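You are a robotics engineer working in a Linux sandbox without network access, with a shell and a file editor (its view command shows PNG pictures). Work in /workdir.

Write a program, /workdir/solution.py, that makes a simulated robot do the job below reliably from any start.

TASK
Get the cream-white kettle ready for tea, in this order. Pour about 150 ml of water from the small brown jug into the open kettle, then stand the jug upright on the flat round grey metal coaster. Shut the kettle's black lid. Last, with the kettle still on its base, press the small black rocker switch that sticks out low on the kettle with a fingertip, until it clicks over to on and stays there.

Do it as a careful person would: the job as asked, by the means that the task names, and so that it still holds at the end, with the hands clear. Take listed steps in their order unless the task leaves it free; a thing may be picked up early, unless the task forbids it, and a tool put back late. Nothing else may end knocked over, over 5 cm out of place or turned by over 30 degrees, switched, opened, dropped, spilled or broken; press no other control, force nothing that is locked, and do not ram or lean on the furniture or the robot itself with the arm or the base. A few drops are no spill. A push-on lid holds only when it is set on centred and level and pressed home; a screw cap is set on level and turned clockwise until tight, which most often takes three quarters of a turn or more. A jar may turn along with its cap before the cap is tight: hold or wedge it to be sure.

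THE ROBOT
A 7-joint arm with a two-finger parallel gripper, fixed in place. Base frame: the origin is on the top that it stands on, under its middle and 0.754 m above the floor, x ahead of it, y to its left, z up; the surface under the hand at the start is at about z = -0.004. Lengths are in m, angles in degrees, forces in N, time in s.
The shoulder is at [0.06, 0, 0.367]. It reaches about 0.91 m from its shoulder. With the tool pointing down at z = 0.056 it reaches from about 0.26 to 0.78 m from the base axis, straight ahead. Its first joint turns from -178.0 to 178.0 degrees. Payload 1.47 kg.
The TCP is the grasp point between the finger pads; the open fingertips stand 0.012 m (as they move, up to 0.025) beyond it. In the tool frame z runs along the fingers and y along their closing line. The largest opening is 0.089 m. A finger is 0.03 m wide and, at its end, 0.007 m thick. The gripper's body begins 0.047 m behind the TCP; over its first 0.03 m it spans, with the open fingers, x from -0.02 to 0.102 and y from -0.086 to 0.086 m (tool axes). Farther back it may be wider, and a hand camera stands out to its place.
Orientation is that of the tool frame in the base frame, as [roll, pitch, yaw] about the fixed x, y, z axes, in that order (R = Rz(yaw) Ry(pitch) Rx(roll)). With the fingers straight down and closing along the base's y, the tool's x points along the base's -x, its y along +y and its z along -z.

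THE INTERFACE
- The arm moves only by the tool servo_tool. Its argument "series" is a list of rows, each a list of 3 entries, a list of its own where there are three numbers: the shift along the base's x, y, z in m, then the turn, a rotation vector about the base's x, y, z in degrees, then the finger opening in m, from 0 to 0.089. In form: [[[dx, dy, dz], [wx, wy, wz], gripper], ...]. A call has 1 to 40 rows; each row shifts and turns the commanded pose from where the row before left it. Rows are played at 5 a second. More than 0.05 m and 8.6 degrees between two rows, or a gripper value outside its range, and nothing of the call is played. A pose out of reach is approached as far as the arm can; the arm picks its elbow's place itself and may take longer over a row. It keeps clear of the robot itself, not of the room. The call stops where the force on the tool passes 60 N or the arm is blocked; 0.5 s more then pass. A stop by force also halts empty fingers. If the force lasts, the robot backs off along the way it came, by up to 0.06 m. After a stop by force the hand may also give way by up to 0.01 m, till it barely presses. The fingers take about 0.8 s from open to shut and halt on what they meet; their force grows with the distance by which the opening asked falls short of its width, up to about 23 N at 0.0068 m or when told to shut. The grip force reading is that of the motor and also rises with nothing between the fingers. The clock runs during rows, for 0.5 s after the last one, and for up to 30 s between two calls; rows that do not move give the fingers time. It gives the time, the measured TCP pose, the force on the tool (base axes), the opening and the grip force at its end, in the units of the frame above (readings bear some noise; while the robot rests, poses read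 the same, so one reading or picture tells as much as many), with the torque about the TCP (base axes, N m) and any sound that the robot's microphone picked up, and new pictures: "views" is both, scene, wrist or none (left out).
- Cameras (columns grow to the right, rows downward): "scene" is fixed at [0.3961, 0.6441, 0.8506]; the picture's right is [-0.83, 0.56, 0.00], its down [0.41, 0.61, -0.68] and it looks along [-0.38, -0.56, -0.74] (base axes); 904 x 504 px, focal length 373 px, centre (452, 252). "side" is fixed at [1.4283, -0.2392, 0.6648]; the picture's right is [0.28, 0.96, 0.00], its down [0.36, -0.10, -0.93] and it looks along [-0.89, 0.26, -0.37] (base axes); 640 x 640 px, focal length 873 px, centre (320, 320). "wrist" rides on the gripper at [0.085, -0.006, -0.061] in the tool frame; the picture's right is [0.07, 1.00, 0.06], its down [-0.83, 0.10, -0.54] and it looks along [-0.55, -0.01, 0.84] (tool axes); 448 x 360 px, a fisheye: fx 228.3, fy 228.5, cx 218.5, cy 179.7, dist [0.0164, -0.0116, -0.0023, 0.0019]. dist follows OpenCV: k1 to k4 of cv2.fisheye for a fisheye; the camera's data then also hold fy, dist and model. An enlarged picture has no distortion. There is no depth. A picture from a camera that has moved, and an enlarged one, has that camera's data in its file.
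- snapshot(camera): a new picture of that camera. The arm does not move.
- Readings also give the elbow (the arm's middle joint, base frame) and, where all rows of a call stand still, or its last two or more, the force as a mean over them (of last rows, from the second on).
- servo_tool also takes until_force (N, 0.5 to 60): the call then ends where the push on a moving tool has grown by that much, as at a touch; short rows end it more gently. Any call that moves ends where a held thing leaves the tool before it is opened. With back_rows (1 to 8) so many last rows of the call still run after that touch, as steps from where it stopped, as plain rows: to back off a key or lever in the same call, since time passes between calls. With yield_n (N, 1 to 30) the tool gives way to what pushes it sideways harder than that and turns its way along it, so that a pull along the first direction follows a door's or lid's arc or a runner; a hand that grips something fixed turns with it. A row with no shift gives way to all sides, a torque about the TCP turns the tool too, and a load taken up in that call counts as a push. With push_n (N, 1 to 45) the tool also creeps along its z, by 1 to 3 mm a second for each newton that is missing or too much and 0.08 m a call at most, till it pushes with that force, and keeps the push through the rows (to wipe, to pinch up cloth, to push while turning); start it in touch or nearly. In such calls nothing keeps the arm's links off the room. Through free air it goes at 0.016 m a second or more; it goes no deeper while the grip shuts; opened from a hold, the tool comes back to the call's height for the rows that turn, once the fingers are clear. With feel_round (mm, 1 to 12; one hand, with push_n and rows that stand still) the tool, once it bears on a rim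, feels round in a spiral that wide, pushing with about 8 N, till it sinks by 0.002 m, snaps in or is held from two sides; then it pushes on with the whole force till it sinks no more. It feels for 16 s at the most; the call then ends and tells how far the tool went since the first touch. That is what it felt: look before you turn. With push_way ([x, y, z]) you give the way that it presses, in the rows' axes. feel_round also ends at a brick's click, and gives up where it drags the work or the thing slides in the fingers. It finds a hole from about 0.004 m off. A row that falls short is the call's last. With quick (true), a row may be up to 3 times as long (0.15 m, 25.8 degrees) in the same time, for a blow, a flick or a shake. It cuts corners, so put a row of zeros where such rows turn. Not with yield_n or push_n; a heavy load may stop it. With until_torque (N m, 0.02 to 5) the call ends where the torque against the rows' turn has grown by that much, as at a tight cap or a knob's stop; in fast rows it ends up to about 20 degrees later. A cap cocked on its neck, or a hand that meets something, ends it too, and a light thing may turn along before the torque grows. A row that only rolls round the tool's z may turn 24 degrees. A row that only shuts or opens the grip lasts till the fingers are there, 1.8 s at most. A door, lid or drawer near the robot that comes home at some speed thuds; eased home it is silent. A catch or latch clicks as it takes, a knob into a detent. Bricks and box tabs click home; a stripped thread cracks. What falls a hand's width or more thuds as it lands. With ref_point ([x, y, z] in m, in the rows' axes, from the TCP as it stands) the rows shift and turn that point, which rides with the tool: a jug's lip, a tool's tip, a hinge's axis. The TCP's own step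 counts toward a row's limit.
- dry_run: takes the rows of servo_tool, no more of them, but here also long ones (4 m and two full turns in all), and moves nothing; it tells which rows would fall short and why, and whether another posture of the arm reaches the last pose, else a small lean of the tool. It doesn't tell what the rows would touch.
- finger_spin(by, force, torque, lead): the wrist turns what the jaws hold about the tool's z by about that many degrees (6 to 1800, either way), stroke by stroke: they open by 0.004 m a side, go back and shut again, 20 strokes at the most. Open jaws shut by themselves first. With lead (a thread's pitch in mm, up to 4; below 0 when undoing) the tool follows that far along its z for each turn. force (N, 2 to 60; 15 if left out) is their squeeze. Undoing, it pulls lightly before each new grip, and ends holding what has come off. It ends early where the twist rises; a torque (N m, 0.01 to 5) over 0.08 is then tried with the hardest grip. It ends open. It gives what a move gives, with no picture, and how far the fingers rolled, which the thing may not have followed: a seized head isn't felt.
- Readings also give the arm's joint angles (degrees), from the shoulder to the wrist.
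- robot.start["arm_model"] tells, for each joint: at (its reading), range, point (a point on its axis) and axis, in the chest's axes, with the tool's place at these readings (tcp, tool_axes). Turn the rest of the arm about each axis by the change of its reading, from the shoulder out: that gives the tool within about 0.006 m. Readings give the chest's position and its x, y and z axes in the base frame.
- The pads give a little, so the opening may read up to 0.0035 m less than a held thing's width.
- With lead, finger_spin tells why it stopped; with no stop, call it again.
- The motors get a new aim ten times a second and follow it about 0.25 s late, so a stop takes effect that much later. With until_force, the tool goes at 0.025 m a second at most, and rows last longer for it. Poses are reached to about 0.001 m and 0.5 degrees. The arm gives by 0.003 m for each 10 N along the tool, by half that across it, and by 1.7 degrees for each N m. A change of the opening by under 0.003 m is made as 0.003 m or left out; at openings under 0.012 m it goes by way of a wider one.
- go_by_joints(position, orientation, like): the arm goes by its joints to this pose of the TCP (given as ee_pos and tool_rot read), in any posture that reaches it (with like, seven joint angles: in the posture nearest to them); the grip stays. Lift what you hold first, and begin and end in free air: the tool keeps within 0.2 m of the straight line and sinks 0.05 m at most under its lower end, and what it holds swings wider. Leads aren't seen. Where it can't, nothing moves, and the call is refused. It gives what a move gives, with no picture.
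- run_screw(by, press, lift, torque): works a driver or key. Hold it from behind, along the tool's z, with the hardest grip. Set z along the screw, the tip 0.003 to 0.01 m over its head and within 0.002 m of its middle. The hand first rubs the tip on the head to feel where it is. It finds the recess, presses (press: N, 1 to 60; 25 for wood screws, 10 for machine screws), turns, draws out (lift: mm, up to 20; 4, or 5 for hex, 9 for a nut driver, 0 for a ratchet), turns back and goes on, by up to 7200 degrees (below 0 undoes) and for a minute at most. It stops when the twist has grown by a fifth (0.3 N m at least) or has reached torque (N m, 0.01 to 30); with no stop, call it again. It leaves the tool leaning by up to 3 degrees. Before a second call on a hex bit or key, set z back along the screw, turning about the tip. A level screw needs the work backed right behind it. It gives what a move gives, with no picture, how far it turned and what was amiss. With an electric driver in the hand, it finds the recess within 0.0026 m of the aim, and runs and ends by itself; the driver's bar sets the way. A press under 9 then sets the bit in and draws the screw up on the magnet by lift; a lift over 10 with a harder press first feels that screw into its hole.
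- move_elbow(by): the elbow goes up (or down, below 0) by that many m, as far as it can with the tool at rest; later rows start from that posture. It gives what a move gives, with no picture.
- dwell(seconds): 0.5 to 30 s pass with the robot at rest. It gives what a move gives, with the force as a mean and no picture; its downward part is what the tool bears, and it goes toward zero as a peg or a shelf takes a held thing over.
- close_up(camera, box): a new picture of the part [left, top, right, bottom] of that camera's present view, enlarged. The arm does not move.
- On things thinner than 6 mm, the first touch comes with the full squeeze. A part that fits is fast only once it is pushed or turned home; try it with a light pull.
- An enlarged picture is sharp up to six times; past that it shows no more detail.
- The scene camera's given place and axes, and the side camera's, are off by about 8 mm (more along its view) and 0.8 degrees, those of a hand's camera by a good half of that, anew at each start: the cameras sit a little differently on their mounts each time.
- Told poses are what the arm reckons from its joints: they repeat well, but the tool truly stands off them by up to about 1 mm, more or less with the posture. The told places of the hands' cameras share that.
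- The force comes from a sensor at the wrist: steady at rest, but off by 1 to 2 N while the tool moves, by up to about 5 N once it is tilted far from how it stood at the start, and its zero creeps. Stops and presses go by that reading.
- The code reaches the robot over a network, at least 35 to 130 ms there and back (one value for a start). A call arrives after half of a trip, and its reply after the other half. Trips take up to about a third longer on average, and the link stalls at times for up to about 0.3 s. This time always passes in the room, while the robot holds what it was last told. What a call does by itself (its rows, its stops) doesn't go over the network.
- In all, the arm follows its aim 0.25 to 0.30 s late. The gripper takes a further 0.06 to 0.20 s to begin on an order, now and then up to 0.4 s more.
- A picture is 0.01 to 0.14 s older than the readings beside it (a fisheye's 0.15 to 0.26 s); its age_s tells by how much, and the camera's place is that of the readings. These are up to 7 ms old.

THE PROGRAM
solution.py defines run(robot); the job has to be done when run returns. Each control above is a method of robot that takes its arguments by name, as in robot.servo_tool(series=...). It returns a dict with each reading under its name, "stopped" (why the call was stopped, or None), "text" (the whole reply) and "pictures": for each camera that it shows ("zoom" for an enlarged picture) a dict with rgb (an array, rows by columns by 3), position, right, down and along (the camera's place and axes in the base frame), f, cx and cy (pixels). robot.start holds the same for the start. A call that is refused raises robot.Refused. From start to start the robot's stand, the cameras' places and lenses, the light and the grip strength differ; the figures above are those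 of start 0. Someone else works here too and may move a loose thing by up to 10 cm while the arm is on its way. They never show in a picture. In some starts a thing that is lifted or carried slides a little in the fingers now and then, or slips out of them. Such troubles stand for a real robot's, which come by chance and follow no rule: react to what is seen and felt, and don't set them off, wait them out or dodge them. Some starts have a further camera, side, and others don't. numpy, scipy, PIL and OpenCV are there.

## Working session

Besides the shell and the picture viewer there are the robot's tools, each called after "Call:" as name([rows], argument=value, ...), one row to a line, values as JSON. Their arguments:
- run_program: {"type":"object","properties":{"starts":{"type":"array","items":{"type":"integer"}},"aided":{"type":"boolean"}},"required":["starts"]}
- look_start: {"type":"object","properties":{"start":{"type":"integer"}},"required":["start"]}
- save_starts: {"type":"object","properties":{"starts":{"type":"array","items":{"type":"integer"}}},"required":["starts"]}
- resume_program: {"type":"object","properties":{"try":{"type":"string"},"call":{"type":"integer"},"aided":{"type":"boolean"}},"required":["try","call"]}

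Start 0 reads:
clock: 0.0
ee_pos: [0.3434, -0.1504, 0.538]
tool_rot: [-179.9, 0.1, 179.8]
contact_force: [0.0, 0.0, 0.0]
ft_torque: [0.0, 0.0, 0.0]
gripper_width: 0.0889
finger_force: 0.0
joint angles: [-39.9, -26.4, 8.0, 106.7, 3.6, 99.3, 148.0]
elbow: [0.0012, 0.059, 0.653]
chest position: [-0.0, 0.0, 0.367]
chest axes: [[1.0, 0.0, 0.0], [0.0, 1.0, 0.0], [0.0, 0.0, 1.0]]
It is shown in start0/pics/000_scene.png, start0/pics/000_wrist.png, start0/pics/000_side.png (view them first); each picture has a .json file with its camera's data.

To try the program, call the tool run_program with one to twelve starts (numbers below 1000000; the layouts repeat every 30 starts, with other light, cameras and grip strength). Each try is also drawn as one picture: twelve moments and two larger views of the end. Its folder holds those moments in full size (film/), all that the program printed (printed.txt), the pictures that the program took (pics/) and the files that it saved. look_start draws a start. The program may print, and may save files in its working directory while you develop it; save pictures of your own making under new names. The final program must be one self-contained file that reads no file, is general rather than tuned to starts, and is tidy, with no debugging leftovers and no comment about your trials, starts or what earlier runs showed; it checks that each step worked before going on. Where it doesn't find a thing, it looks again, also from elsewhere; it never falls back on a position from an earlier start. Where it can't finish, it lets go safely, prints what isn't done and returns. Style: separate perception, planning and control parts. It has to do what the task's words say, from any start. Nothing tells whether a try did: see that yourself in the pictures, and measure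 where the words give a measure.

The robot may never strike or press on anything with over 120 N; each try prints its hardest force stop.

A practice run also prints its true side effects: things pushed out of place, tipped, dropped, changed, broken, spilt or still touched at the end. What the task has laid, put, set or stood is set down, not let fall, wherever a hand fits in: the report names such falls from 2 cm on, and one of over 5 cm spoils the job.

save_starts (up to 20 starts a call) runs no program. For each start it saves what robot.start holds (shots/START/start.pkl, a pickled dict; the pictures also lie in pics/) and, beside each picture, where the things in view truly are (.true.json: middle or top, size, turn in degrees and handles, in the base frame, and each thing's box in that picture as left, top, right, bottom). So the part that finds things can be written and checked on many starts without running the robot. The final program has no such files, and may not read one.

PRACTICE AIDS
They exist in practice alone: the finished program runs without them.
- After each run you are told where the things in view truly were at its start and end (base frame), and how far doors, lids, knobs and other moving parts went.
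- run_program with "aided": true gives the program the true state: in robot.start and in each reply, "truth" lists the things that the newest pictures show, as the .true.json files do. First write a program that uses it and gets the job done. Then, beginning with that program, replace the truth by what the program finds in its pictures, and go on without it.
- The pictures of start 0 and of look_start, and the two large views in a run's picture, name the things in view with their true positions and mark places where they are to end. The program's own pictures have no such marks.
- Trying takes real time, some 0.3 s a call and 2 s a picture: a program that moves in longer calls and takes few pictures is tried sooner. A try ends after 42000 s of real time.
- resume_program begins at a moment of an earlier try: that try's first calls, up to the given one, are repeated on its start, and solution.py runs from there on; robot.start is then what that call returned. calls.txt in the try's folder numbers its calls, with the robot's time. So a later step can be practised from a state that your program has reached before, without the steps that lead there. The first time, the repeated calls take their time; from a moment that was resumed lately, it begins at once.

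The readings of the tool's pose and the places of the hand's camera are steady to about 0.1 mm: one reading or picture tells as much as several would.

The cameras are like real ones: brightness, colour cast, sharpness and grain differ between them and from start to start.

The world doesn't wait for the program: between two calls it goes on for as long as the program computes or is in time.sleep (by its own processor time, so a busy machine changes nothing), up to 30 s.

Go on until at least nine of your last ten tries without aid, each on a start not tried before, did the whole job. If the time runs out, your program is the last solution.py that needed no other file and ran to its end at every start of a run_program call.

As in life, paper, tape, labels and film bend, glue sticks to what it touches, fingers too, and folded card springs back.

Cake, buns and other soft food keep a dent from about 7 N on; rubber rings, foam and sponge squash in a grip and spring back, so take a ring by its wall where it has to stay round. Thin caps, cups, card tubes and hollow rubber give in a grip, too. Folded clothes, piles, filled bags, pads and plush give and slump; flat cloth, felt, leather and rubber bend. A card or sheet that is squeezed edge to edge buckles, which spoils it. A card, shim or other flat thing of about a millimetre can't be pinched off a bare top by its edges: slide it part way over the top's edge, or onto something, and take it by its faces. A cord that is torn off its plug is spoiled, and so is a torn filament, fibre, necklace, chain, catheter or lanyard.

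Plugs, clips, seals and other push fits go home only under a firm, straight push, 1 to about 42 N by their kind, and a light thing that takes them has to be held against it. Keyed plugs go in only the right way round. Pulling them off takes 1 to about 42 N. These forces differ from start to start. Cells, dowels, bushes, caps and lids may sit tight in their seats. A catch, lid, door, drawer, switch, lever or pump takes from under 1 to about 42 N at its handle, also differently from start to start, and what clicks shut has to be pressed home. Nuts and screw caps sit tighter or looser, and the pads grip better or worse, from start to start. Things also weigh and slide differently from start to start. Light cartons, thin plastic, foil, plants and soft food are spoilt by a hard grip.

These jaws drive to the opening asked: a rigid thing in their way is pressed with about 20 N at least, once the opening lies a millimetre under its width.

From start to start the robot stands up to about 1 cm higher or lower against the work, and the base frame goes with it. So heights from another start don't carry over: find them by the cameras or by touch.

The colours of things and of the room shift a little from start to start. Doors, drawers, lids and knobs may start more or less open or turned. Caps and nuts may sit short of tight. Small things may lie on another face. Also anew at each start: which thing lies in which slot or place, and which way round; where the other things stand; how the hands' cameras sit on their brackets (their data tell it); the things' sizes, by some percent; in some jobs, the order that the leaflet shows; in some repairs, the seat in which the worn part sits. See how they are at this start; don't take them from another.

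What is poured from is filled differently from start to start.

```bash
cd /workdir; ls -laR . | head -50; for f in start0/pics/*.json; do echo $f; cat $f; echo; done; nproc; free -g; python3 -c "import cv2,scipy,numpy,sys;print(cv2.__version__,scipy.__version__,numpy.__version__,sys.version)"; pip list 2>/dev/null
```

```text
.:
total 16
drwxr-xr-x  4 agent agent 4096 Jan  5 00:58 .
drwxr-xr-x 22 root  root  4096 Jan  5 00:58 ..
drwxr-xr-x  2 agent agent 4096 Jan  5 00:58 pics
drwxr-xr-x  3 agent agent 4096 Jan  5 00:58 start0

./pics:
total 8
drwxr-xr-x 2 agent agent 4096 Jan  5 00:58 .
drwxr-xr-x 4 agent agent 4096 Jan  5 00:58 ..

./start0:
total 12
drwxr-xr-x 3 agent agent 4096 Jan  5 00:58 .
drwxr-xr-x 4 agent agent 4096 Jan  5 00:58 ..
drwxr-xr-x 2 agent agent 4096 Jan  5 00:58 pics

./start0/pics:
total 1500
drwxr-xr-x 2 agent agent   4096 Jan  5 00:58 .
drwxr-xr-x 3 agent agent   4096 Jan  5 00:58 ..
-rw-r--r-- 1 agent agent    197 Jan  1  1970 000_scene.json
-rw-r--r-- 1 agent agent 691073 Jan  1  1970 000_scene.png
-rw-r--r-- 1 agent agent    197 Jan  1  1970 000_side.json
-rw-r--r-- 1 agent agent 571831 Jan  1  1970 000_side.png
-rw-r--r-- 1 agent agent    276 Jan  1  1970 000_wrist.json
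-rw-r--r-- 1 agent agent 247038 Jan  1  1970 000_wrist.png
start0/pics/000_scene.json
{"position": [0.3961, 0.6441, 0.8506], "right": [-0.8307, 0.5567, 0.0], "down": [0.4102, 0.6121, -0.676], "along": [-0.3763, -0.5616, -0.7369], "f": 373.4, "cx": 452.0, "cy": 252.0, "age_s": 0.038}
start0/pics/000_side.json
{"position": [1.4283, -0.2392, 0.6648], "right": [0.2826, 0.9592, 0.0], "down": [0.3565, -0.105, -0.9284], "along": [-0.8905, 0.2623, -0.3717], "f": 872.6, "cx": 320.0, "cy": 320.0, "age_s": 0.023}
start0/pics/000_wrist.json
{"position": [0.2573, -0.1566, 0.599], "right": [-0.0707, 0.9954, -0.0633], "down": [0.8322, 0.0939, 0.5464], "along": [0.5498, -0.014, -0.8351], "f": 228.3, "cx": 218.5, "cy": 179.7, "fy": 228.5, "dist": [0.0164, -0.0116, -0.0023, 0.0019], "model": "fisheye", "age_s": 0.206}
2
               total        used        free      shared  buff/cache   available
Mem:               3           0           3           0           0           3
Swap:              0           0           0
4.12.0 1.16.1 2.3.5 3.13.15 (main, Aug  5 2026, 12:25:43) [GCC 15.3.0]
```

View /workdir/start0/pics/000_scene.png

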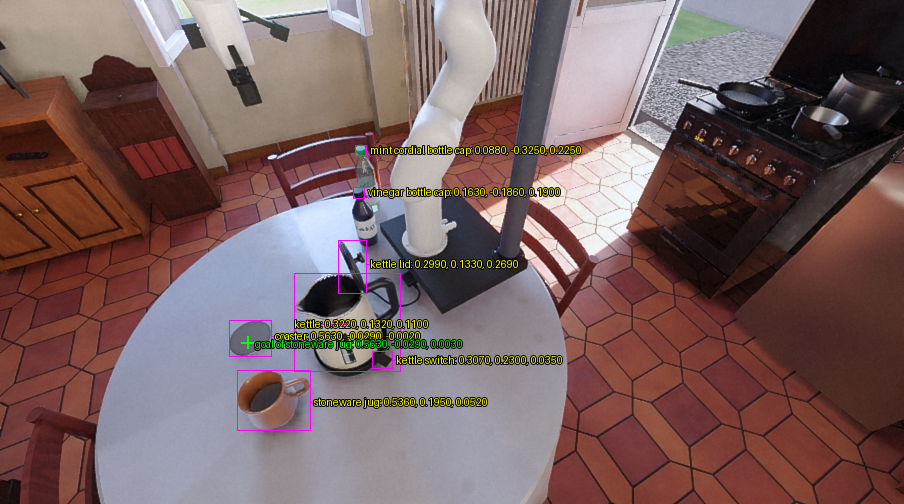

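View /workdir/start0/pics/000_wrist.png

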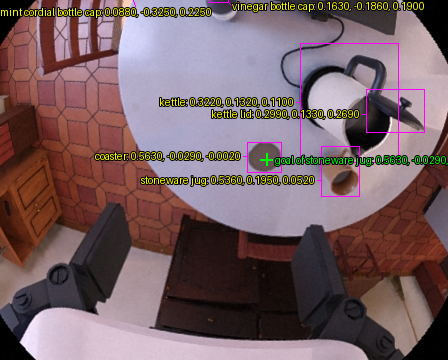

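View /workdir/start0/pics/000_side.png

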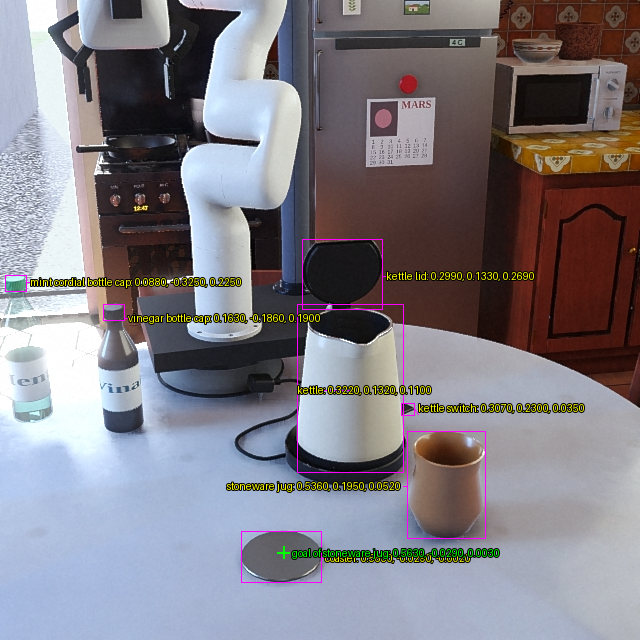

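Call:
save_starts(starts=[0,1,2,3,4,5,6,7,8,9,10,11,12,13,14,15,16,17,18,19])

```text
shots/0: start.pkl, pics/000_scene.true.json, pics/000_wrist.true.json, pics/000_side.true.json
shots/1: start.pkl, pics/000_scene.true.json, pics/000_wrist.true.json, pics/000_side.true.json
shots/2: start.pkl, pics/000_scene.true.json, pics/000_wrist.true.json, pics/000_side.true.json
shots/3: start.pkl, pics/000_scene.true.json, pics/000_wrist.true.json, pics/000_side.true.json
shots/4: start.pkl, pics/000_scene.true.json, pics/000_wrist.true.json, pics/000_side.true.json
shots/5: start.pkl, pics/000_scene.true.json, pics/000_wrist.true.json, pics/000_side.true.json
shots/6: start.pkl, pics/000_scene.true.json, pics/000_wrist.true.json, pics/000_side.true.json
shots/7: start.pkl, pics/000_scene.true.json, pics/000_wrist.true.json, pics/000_side.true.json
shots/8: start.pkl, pics/000_scene.true.json, pics/000_wrist.true.json, pics/000_side.true.json
shots/9: start.pkl, pics/000_scene.true.json, pics/000_wrist.true.json, pics/000_side.true.json
shots/10: start.pkl, pics/000_scene.true.json, pics/000_wrist.true.json, pics/000_side.true.json
shots/11: start.pkl, pics/000_scene.true.json, pics/000_wrist.true.json, pics/000_side.true.json
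shots/12: start.pkl, pics/000_scene.true.json, pics/000_wrist.true.json, pics/000_side.true.json
shots/13: start.pkl, pics/000_scene.true.json, pics/000_wrist.true.json, pics/000_side.true.json
shots/14: start.pkl, pics/000_scene.true.json, pics/000_wrist.true.json, pics/000_side.true.json
shots/15: start.pkl, pics/000_scene.true.json, pics/000_wrist.true.json, pics/000_side.true.json
shots/16: start.pkl, pics/000_scene.true.json, pics/000_wrist.true.json, pics/000_side.true.json
shots/17: start.pkl, pics/000_scene.true.json, pics/000_wrist.true.json, pics/000_side.true.json
shots/18: start.pkl, pics/000_scene.true.json, pics/000_wrist.true.json, pics/000_side.true.json
shots/19: start.pkl, pics/000_scene.true.json, pics/000_wrist.true.json, pics/000_side.true.json
```

```bash
cd /workdir; ls shots/0 shots/0/pics; cat shots/0/pics/000_scene.true.json; echo; cat shots/0/pics/000_wrist.true.json; python3 -c "
import pickle
s=pickle.load(open('shots/0/start.pkl','rb'))
for k,v in s.items():
    if k=='pictures':
        for c,p in v.items(): print(c,{a:(b if a!='rgb' else b.shape) for a,b in p.items()})
    else: print(k,v)
"
```

```text
shots/0:
pics
start.pkl

shots/0/pics:
000_scene.json
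000_scene.png
000_scene.true.json
000_side.json
000_side.png
000_side.true.json
000_wrist.json
000_wrist.png
000_wrist.true.json
{"time_s": 0.0, "things": [{"name": "stoneware jug", "centre": [0.536, 0.195, 0.052], "size": [0.135, 0.098, 0.111], "yaw": 175.0, "tilt": 0, "foot_top_z": [-0.004, 0.107], "box": [237, 370, 310, 430]}, {"name": "kettle", "centre": [0.322, 0.132, 0.11], "size": [0.219, 0.156, 0.196], "yaw": 175.0, "tilt": 1, "foot_top_z": [0.011, 0.209], "handles": [[0.228, 0.14, 0.125]], "box": [294, 273, 400, 371]}, {"name": "coaster", "centre": [0.563, -0.029, -0.002], "size": [0.1, 0.1, 0.004], "yaw": -172.0, "tilt": 0, "foot_top_z": [-0.004, 0.0], "box": [229, 320, 271, 356]}, {"name": "kettle lid", "centre": [0.299, 0.133, 0.269], "handles": [[0.278, 0.135, 0.288]], "moves": "turns", "axis": [-0.09, -1.0, 0.0], "pivot": [0.291, 0.134, 0.211], "now": 81.8, "shut_open": [0.0, 82.0], "box": [338, 240, 366, 293]}, {"name": "kettle switch", "centre": [0.307, 0.23, 0.035], "handles": [[0.305, 0.235, 0.039]], "moves": "turns", "axis": [-0.91, -0.42, -0.01], "pivot": [0.324, 0.195, 0.035], "now": 0.0, "shut_open": [0.0, 14.0], "box": [372, 351, 392, 368]}, {"name": "vinegar bottle cap", "centre": [0.163, -0.186, 0.19], "size": [0.03, 0.03, 0.016], "yaw": 142.0, "tilt": 0, "foot_top_z": [0.182, 0.198], "box": [353, 187, 364, 198]}, {"name": "mint cordial bottle cap", "centre": [0.088, -0.325, 0.225], "size": [0.03, 0.03, 0.016], "yaw": 122.0, "tilt": 0, "foot_top_z": [0.217, 0.233], "box": [355, 145, 366, 155]}]}
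{"time_s": 0.0, "things": [{"name": "stoneware jug", "centre": [0.536, 0.195, 0.052], "size": [0.135, 0.098, 0.111], "yaw": 175.0, "tilt": 0, "foot_top_z": [-0.004, 0.107], "box": [321, 146, 359, 196]}, {"name": "kettle", "centre": [0.322, 0.132, 0.11], "size": [0.219, 0.156, 0.196], "yaw": 175.0, "tilt": 1, "foot_top_z": [0.011, 0.209], "handles": [[0.228, 0.14, 0.125]], "box": [300, 43, 398, 162]}, {"name": "coaster", "centre": [0.563, -0.029, -0.002], "size": [0.1, 0.1, 0.004], "yaw": -172.0, "tilt": 0, "foot_top_z": [-0.004, 0.0], "box": [247, 142, 281, 172]}, {"name": "kettle lid", "centre": [0.299, 0.133, 0.269], "handles": [[0.278, 0.135, 0.288]], "moves": "turns", "axis": [-0.09, -1.0, 0.0], "pivot": [0.291, 0.134, 0.211], "now": 81.8, "shut_open": [0.0, 82.0], "box": [366, 89, 424, 132]}, {"name": "kettle switch", "centre": [0.307, 0.23, 0.035], "handles": [[0.305, 0.235, 0.039]], "moves": "turns", "axis": [-0.91, -0.42, -0.01], "pivot": [0.324, 0.195, 0.035], "now": 0.0, "shut_open": [0.0, 14.0]}, {"name": "vinegar bottle cap", "centre": [0.163, -0.186, 0.19], "size": [0.03, 0.03, 0.016], "yaw": 142.0, "tilt": 0, "foot_top_z": [0.182, 0.198], "box": [209, -16, 228, 2]}, {"name": "mint cordial bottle cap", "centre": [0.088, -0.325, 0.225], "size": [0.03, 0.03, 0.016], "yaw": 122.0, "tilt": 0, "foot_top_z": [0.217, 0.233], "box": [121, -58, 150, -35]}]}stopped None
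text clock: 0.0
ee_pos: [0.3434, -0.1504, 0.538]
tool_rot: [-179.9, 0.1, 179.8]
contact_force: [0.0, 0.0, 0.0]
ft_torque: [0.0, 0.0, 0.0]
gripper_width: 0.0889
finger_force: 0.0
joint angles: [-39.9, -26.4, 8.0, 106.7, 3.6, 99.3, 148.0]
elbow: [0.0012, 0.059, 0.653]
chest position: [-0.0, 0.0, 0.367]
chest axes: [[1.0, 0.0, 0.0], [0.0, 1.0, 0.0], [0.0, 0.0, 1.0]]
clock 0.0
ee_pos [0.3434, -0.1504, 0.538]
tool_rot [-179.9, 0.1, 179.8]
contact_force [0.0, 0.0, 0.0]
ft_torque [0.0, 0.0, 0.0]
gripper_width 0.0889
finger_force 0.0
joint angles [-39.9, -26.4, 8.0, 106.7, 3.6, 99.3, 148.0]
elbow [0.0012, 0.059, 0.653]
chest position [-0.0, 0.0, 0.367]
chest axes [[1.0, 0.0, 0.0], [0.0, 1.0, 0.0], [0.0, 0.0, 1.0]]
scene {'position': array([0.3961, 0.6441, 0.8506]), 'right': array([-0.8307,  0.5567,  0.    ]), 'down': array([ 0.4102,  0.6121, -0.676 ]), 'along': array([-0.3763, -0.5616, -0.7369]), 'f': 373.4, 'cx': 452.0, 'cy': 252.0, 'age_s': 0.038, 'rgb': (504, 904, 3)}
wrist {'position': array([ 0.2573, -0.1566,  0.599 ]), 'right': array([-0.0707,  0.9954, -0.0633]), 'down': array([0.8322, 0.0939, 0.5464]), 'along': array([ 0.5498, -0.014 , -0.8351]), 'f': 228.3, 'cx': 218.5, 'cy': 179.7, 'fy': 228.5, 'dist': array([ 0.0164, -0.0116, -0.0023,  0.0019]), 'model': 'fisheye', 'age_s': 0.206, 'rgb': (360, 448, 3)}
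side {'position': array([ 1.4283, -0.2392,  0.6648]), 'right': array([0.2826, 0.9592, 0.    ]), 'down': array([ 0.3565, -0.105 , -0.9284]), 'along': array([-0.8905,  0.2623, -0.3717]), 'f': 872.6, 'cx': 320.0, 'cy': 320.0, 'age_s': 0.023, 'rgb': (640, 640, 3)}
arm_model {'at': [-39.95, -26.36, 8.03, 106.74, 3.59, 99.29, 148.0], 'range': [[-175.0, 175.0], [-116.0, 118.0], [-175.0, 175.0], [-3.0, 181.0], [-175.0, 175.0], [-95.0, 178.0], [-175.0, 175.0]], 'point': [[0.06, 0.0, 0.0], [0.06, 0.0, 0.0], [-0.0397, 0.0835, 0.2626], [0.0007, 0.0592, 0.2857], [0.2787, -0.1097, 0.4178], [0.2787, -0.1097, 0.4178], [0.3432, -0.1503, 0.3209]], 'axis': [[0.0, 0.0, 1.0], [0.6421, 0.7667, 0.0], [-0.3404, 0.2851, 0.896], [0.5398, 0.8395, -0.0621], [0.8354, -0.525, 0.1629], [0.5322, 0.8466, -0.0002], [0.0011, -0.001, -1.0]], 'slides': [False, False, False, False, False, False, False], 'tcp': [0.3433, -0.1504, 0.1711], 'tool_axes': [[-1.0, 0.0027, -0.0012], [0.0027, 1.0, -0.001], [0.0011, -0.001, -1.0]]}
```

Call:
save_starts(starts=[20,21,22,23,24,25,26,27,28,29,30,31,32,33,34,35,36,37,38,39])

```text
shots/20: start.pkl, pics/000_scene.true.json, pics/000_wrist.true.json, pics/000_side.true.json
shots/21: start.pkl, pics/000_scene.true.json, pics/000_wrist.true.json, pics/000_side.true.json
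shots/22: start.pkl, pics/000_scene.true.json, pics/000_wrist.true.json, pics/000_side.true.json
shots/23: start.pkl, pics/000_scene.true.json, pics/000_wrist.true.json, pics/000_side.true.json
shots/24: start.pkl, pics/000_scene.true.json, pics/000_wrist.true.json, pics/000_side.true.json
shots/25: start.pkl, pics/000_scene.true.json, pics/000_wrist.true.json, pics/000_side.true.json
shots/26: start.pkl, pics/000_scene.true.json, pics/000_wrist.true.json, pics/000_side.true.json
shots/27: start.pkl, pics/000_scene.true.json, pics/000_wrist.true.json, pics/000_side.true.json
shots/28: start.pkl, pics/000_scene.true.json, pics/000_wrist.true.json, pics/000_side.true.json
shots/29: start.pkl, pics/000_scene.true.json, pics/000_wrist.true.json, pics/000_side.true.json
shots/30: start.pkl, pics/000_scene.true.json, pics/000_wrist.true.json, pics/000_side.true.json
shots/31: start.pkl, pics/000_scene.true.json, pics/000_wrist.true.json, pics/000_side.true.json
shots/32: start.pkl, pics/000_scene.true.json, pics/000_wrist.true.json, pics/000_side.true.json
shots/33: start.pkl, pics/000_scene.true.json, pics/000_wrist.true.json, pics/000_side.true.json
shots/34: start.pkl, pics/000_scene.true.json, pics/000_wrist.true.json, pics/000_side.true.json
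shots/35: start.pkl, pics/000_scene.true.json, pics/000_wrist.true.json, pics/000_side.true.json
shots/36: start.pkl, pics/000_scene.true.json, pics/000_wrist.true.json, pics/000_side.true.json
shots/37: start.pkl, pics/000_scene.true.json, pics/000_wrist.true.json, pics/000_side.true.json
shots/38: start.pkl, pics/000_scene.true.json, pics/000_wrist.true.json, pics/000_side.true.json
shots/39: start.pkl, pics/000_scene.true.json, pics/000_wrist.true.json, pics/000_side.true.json
```

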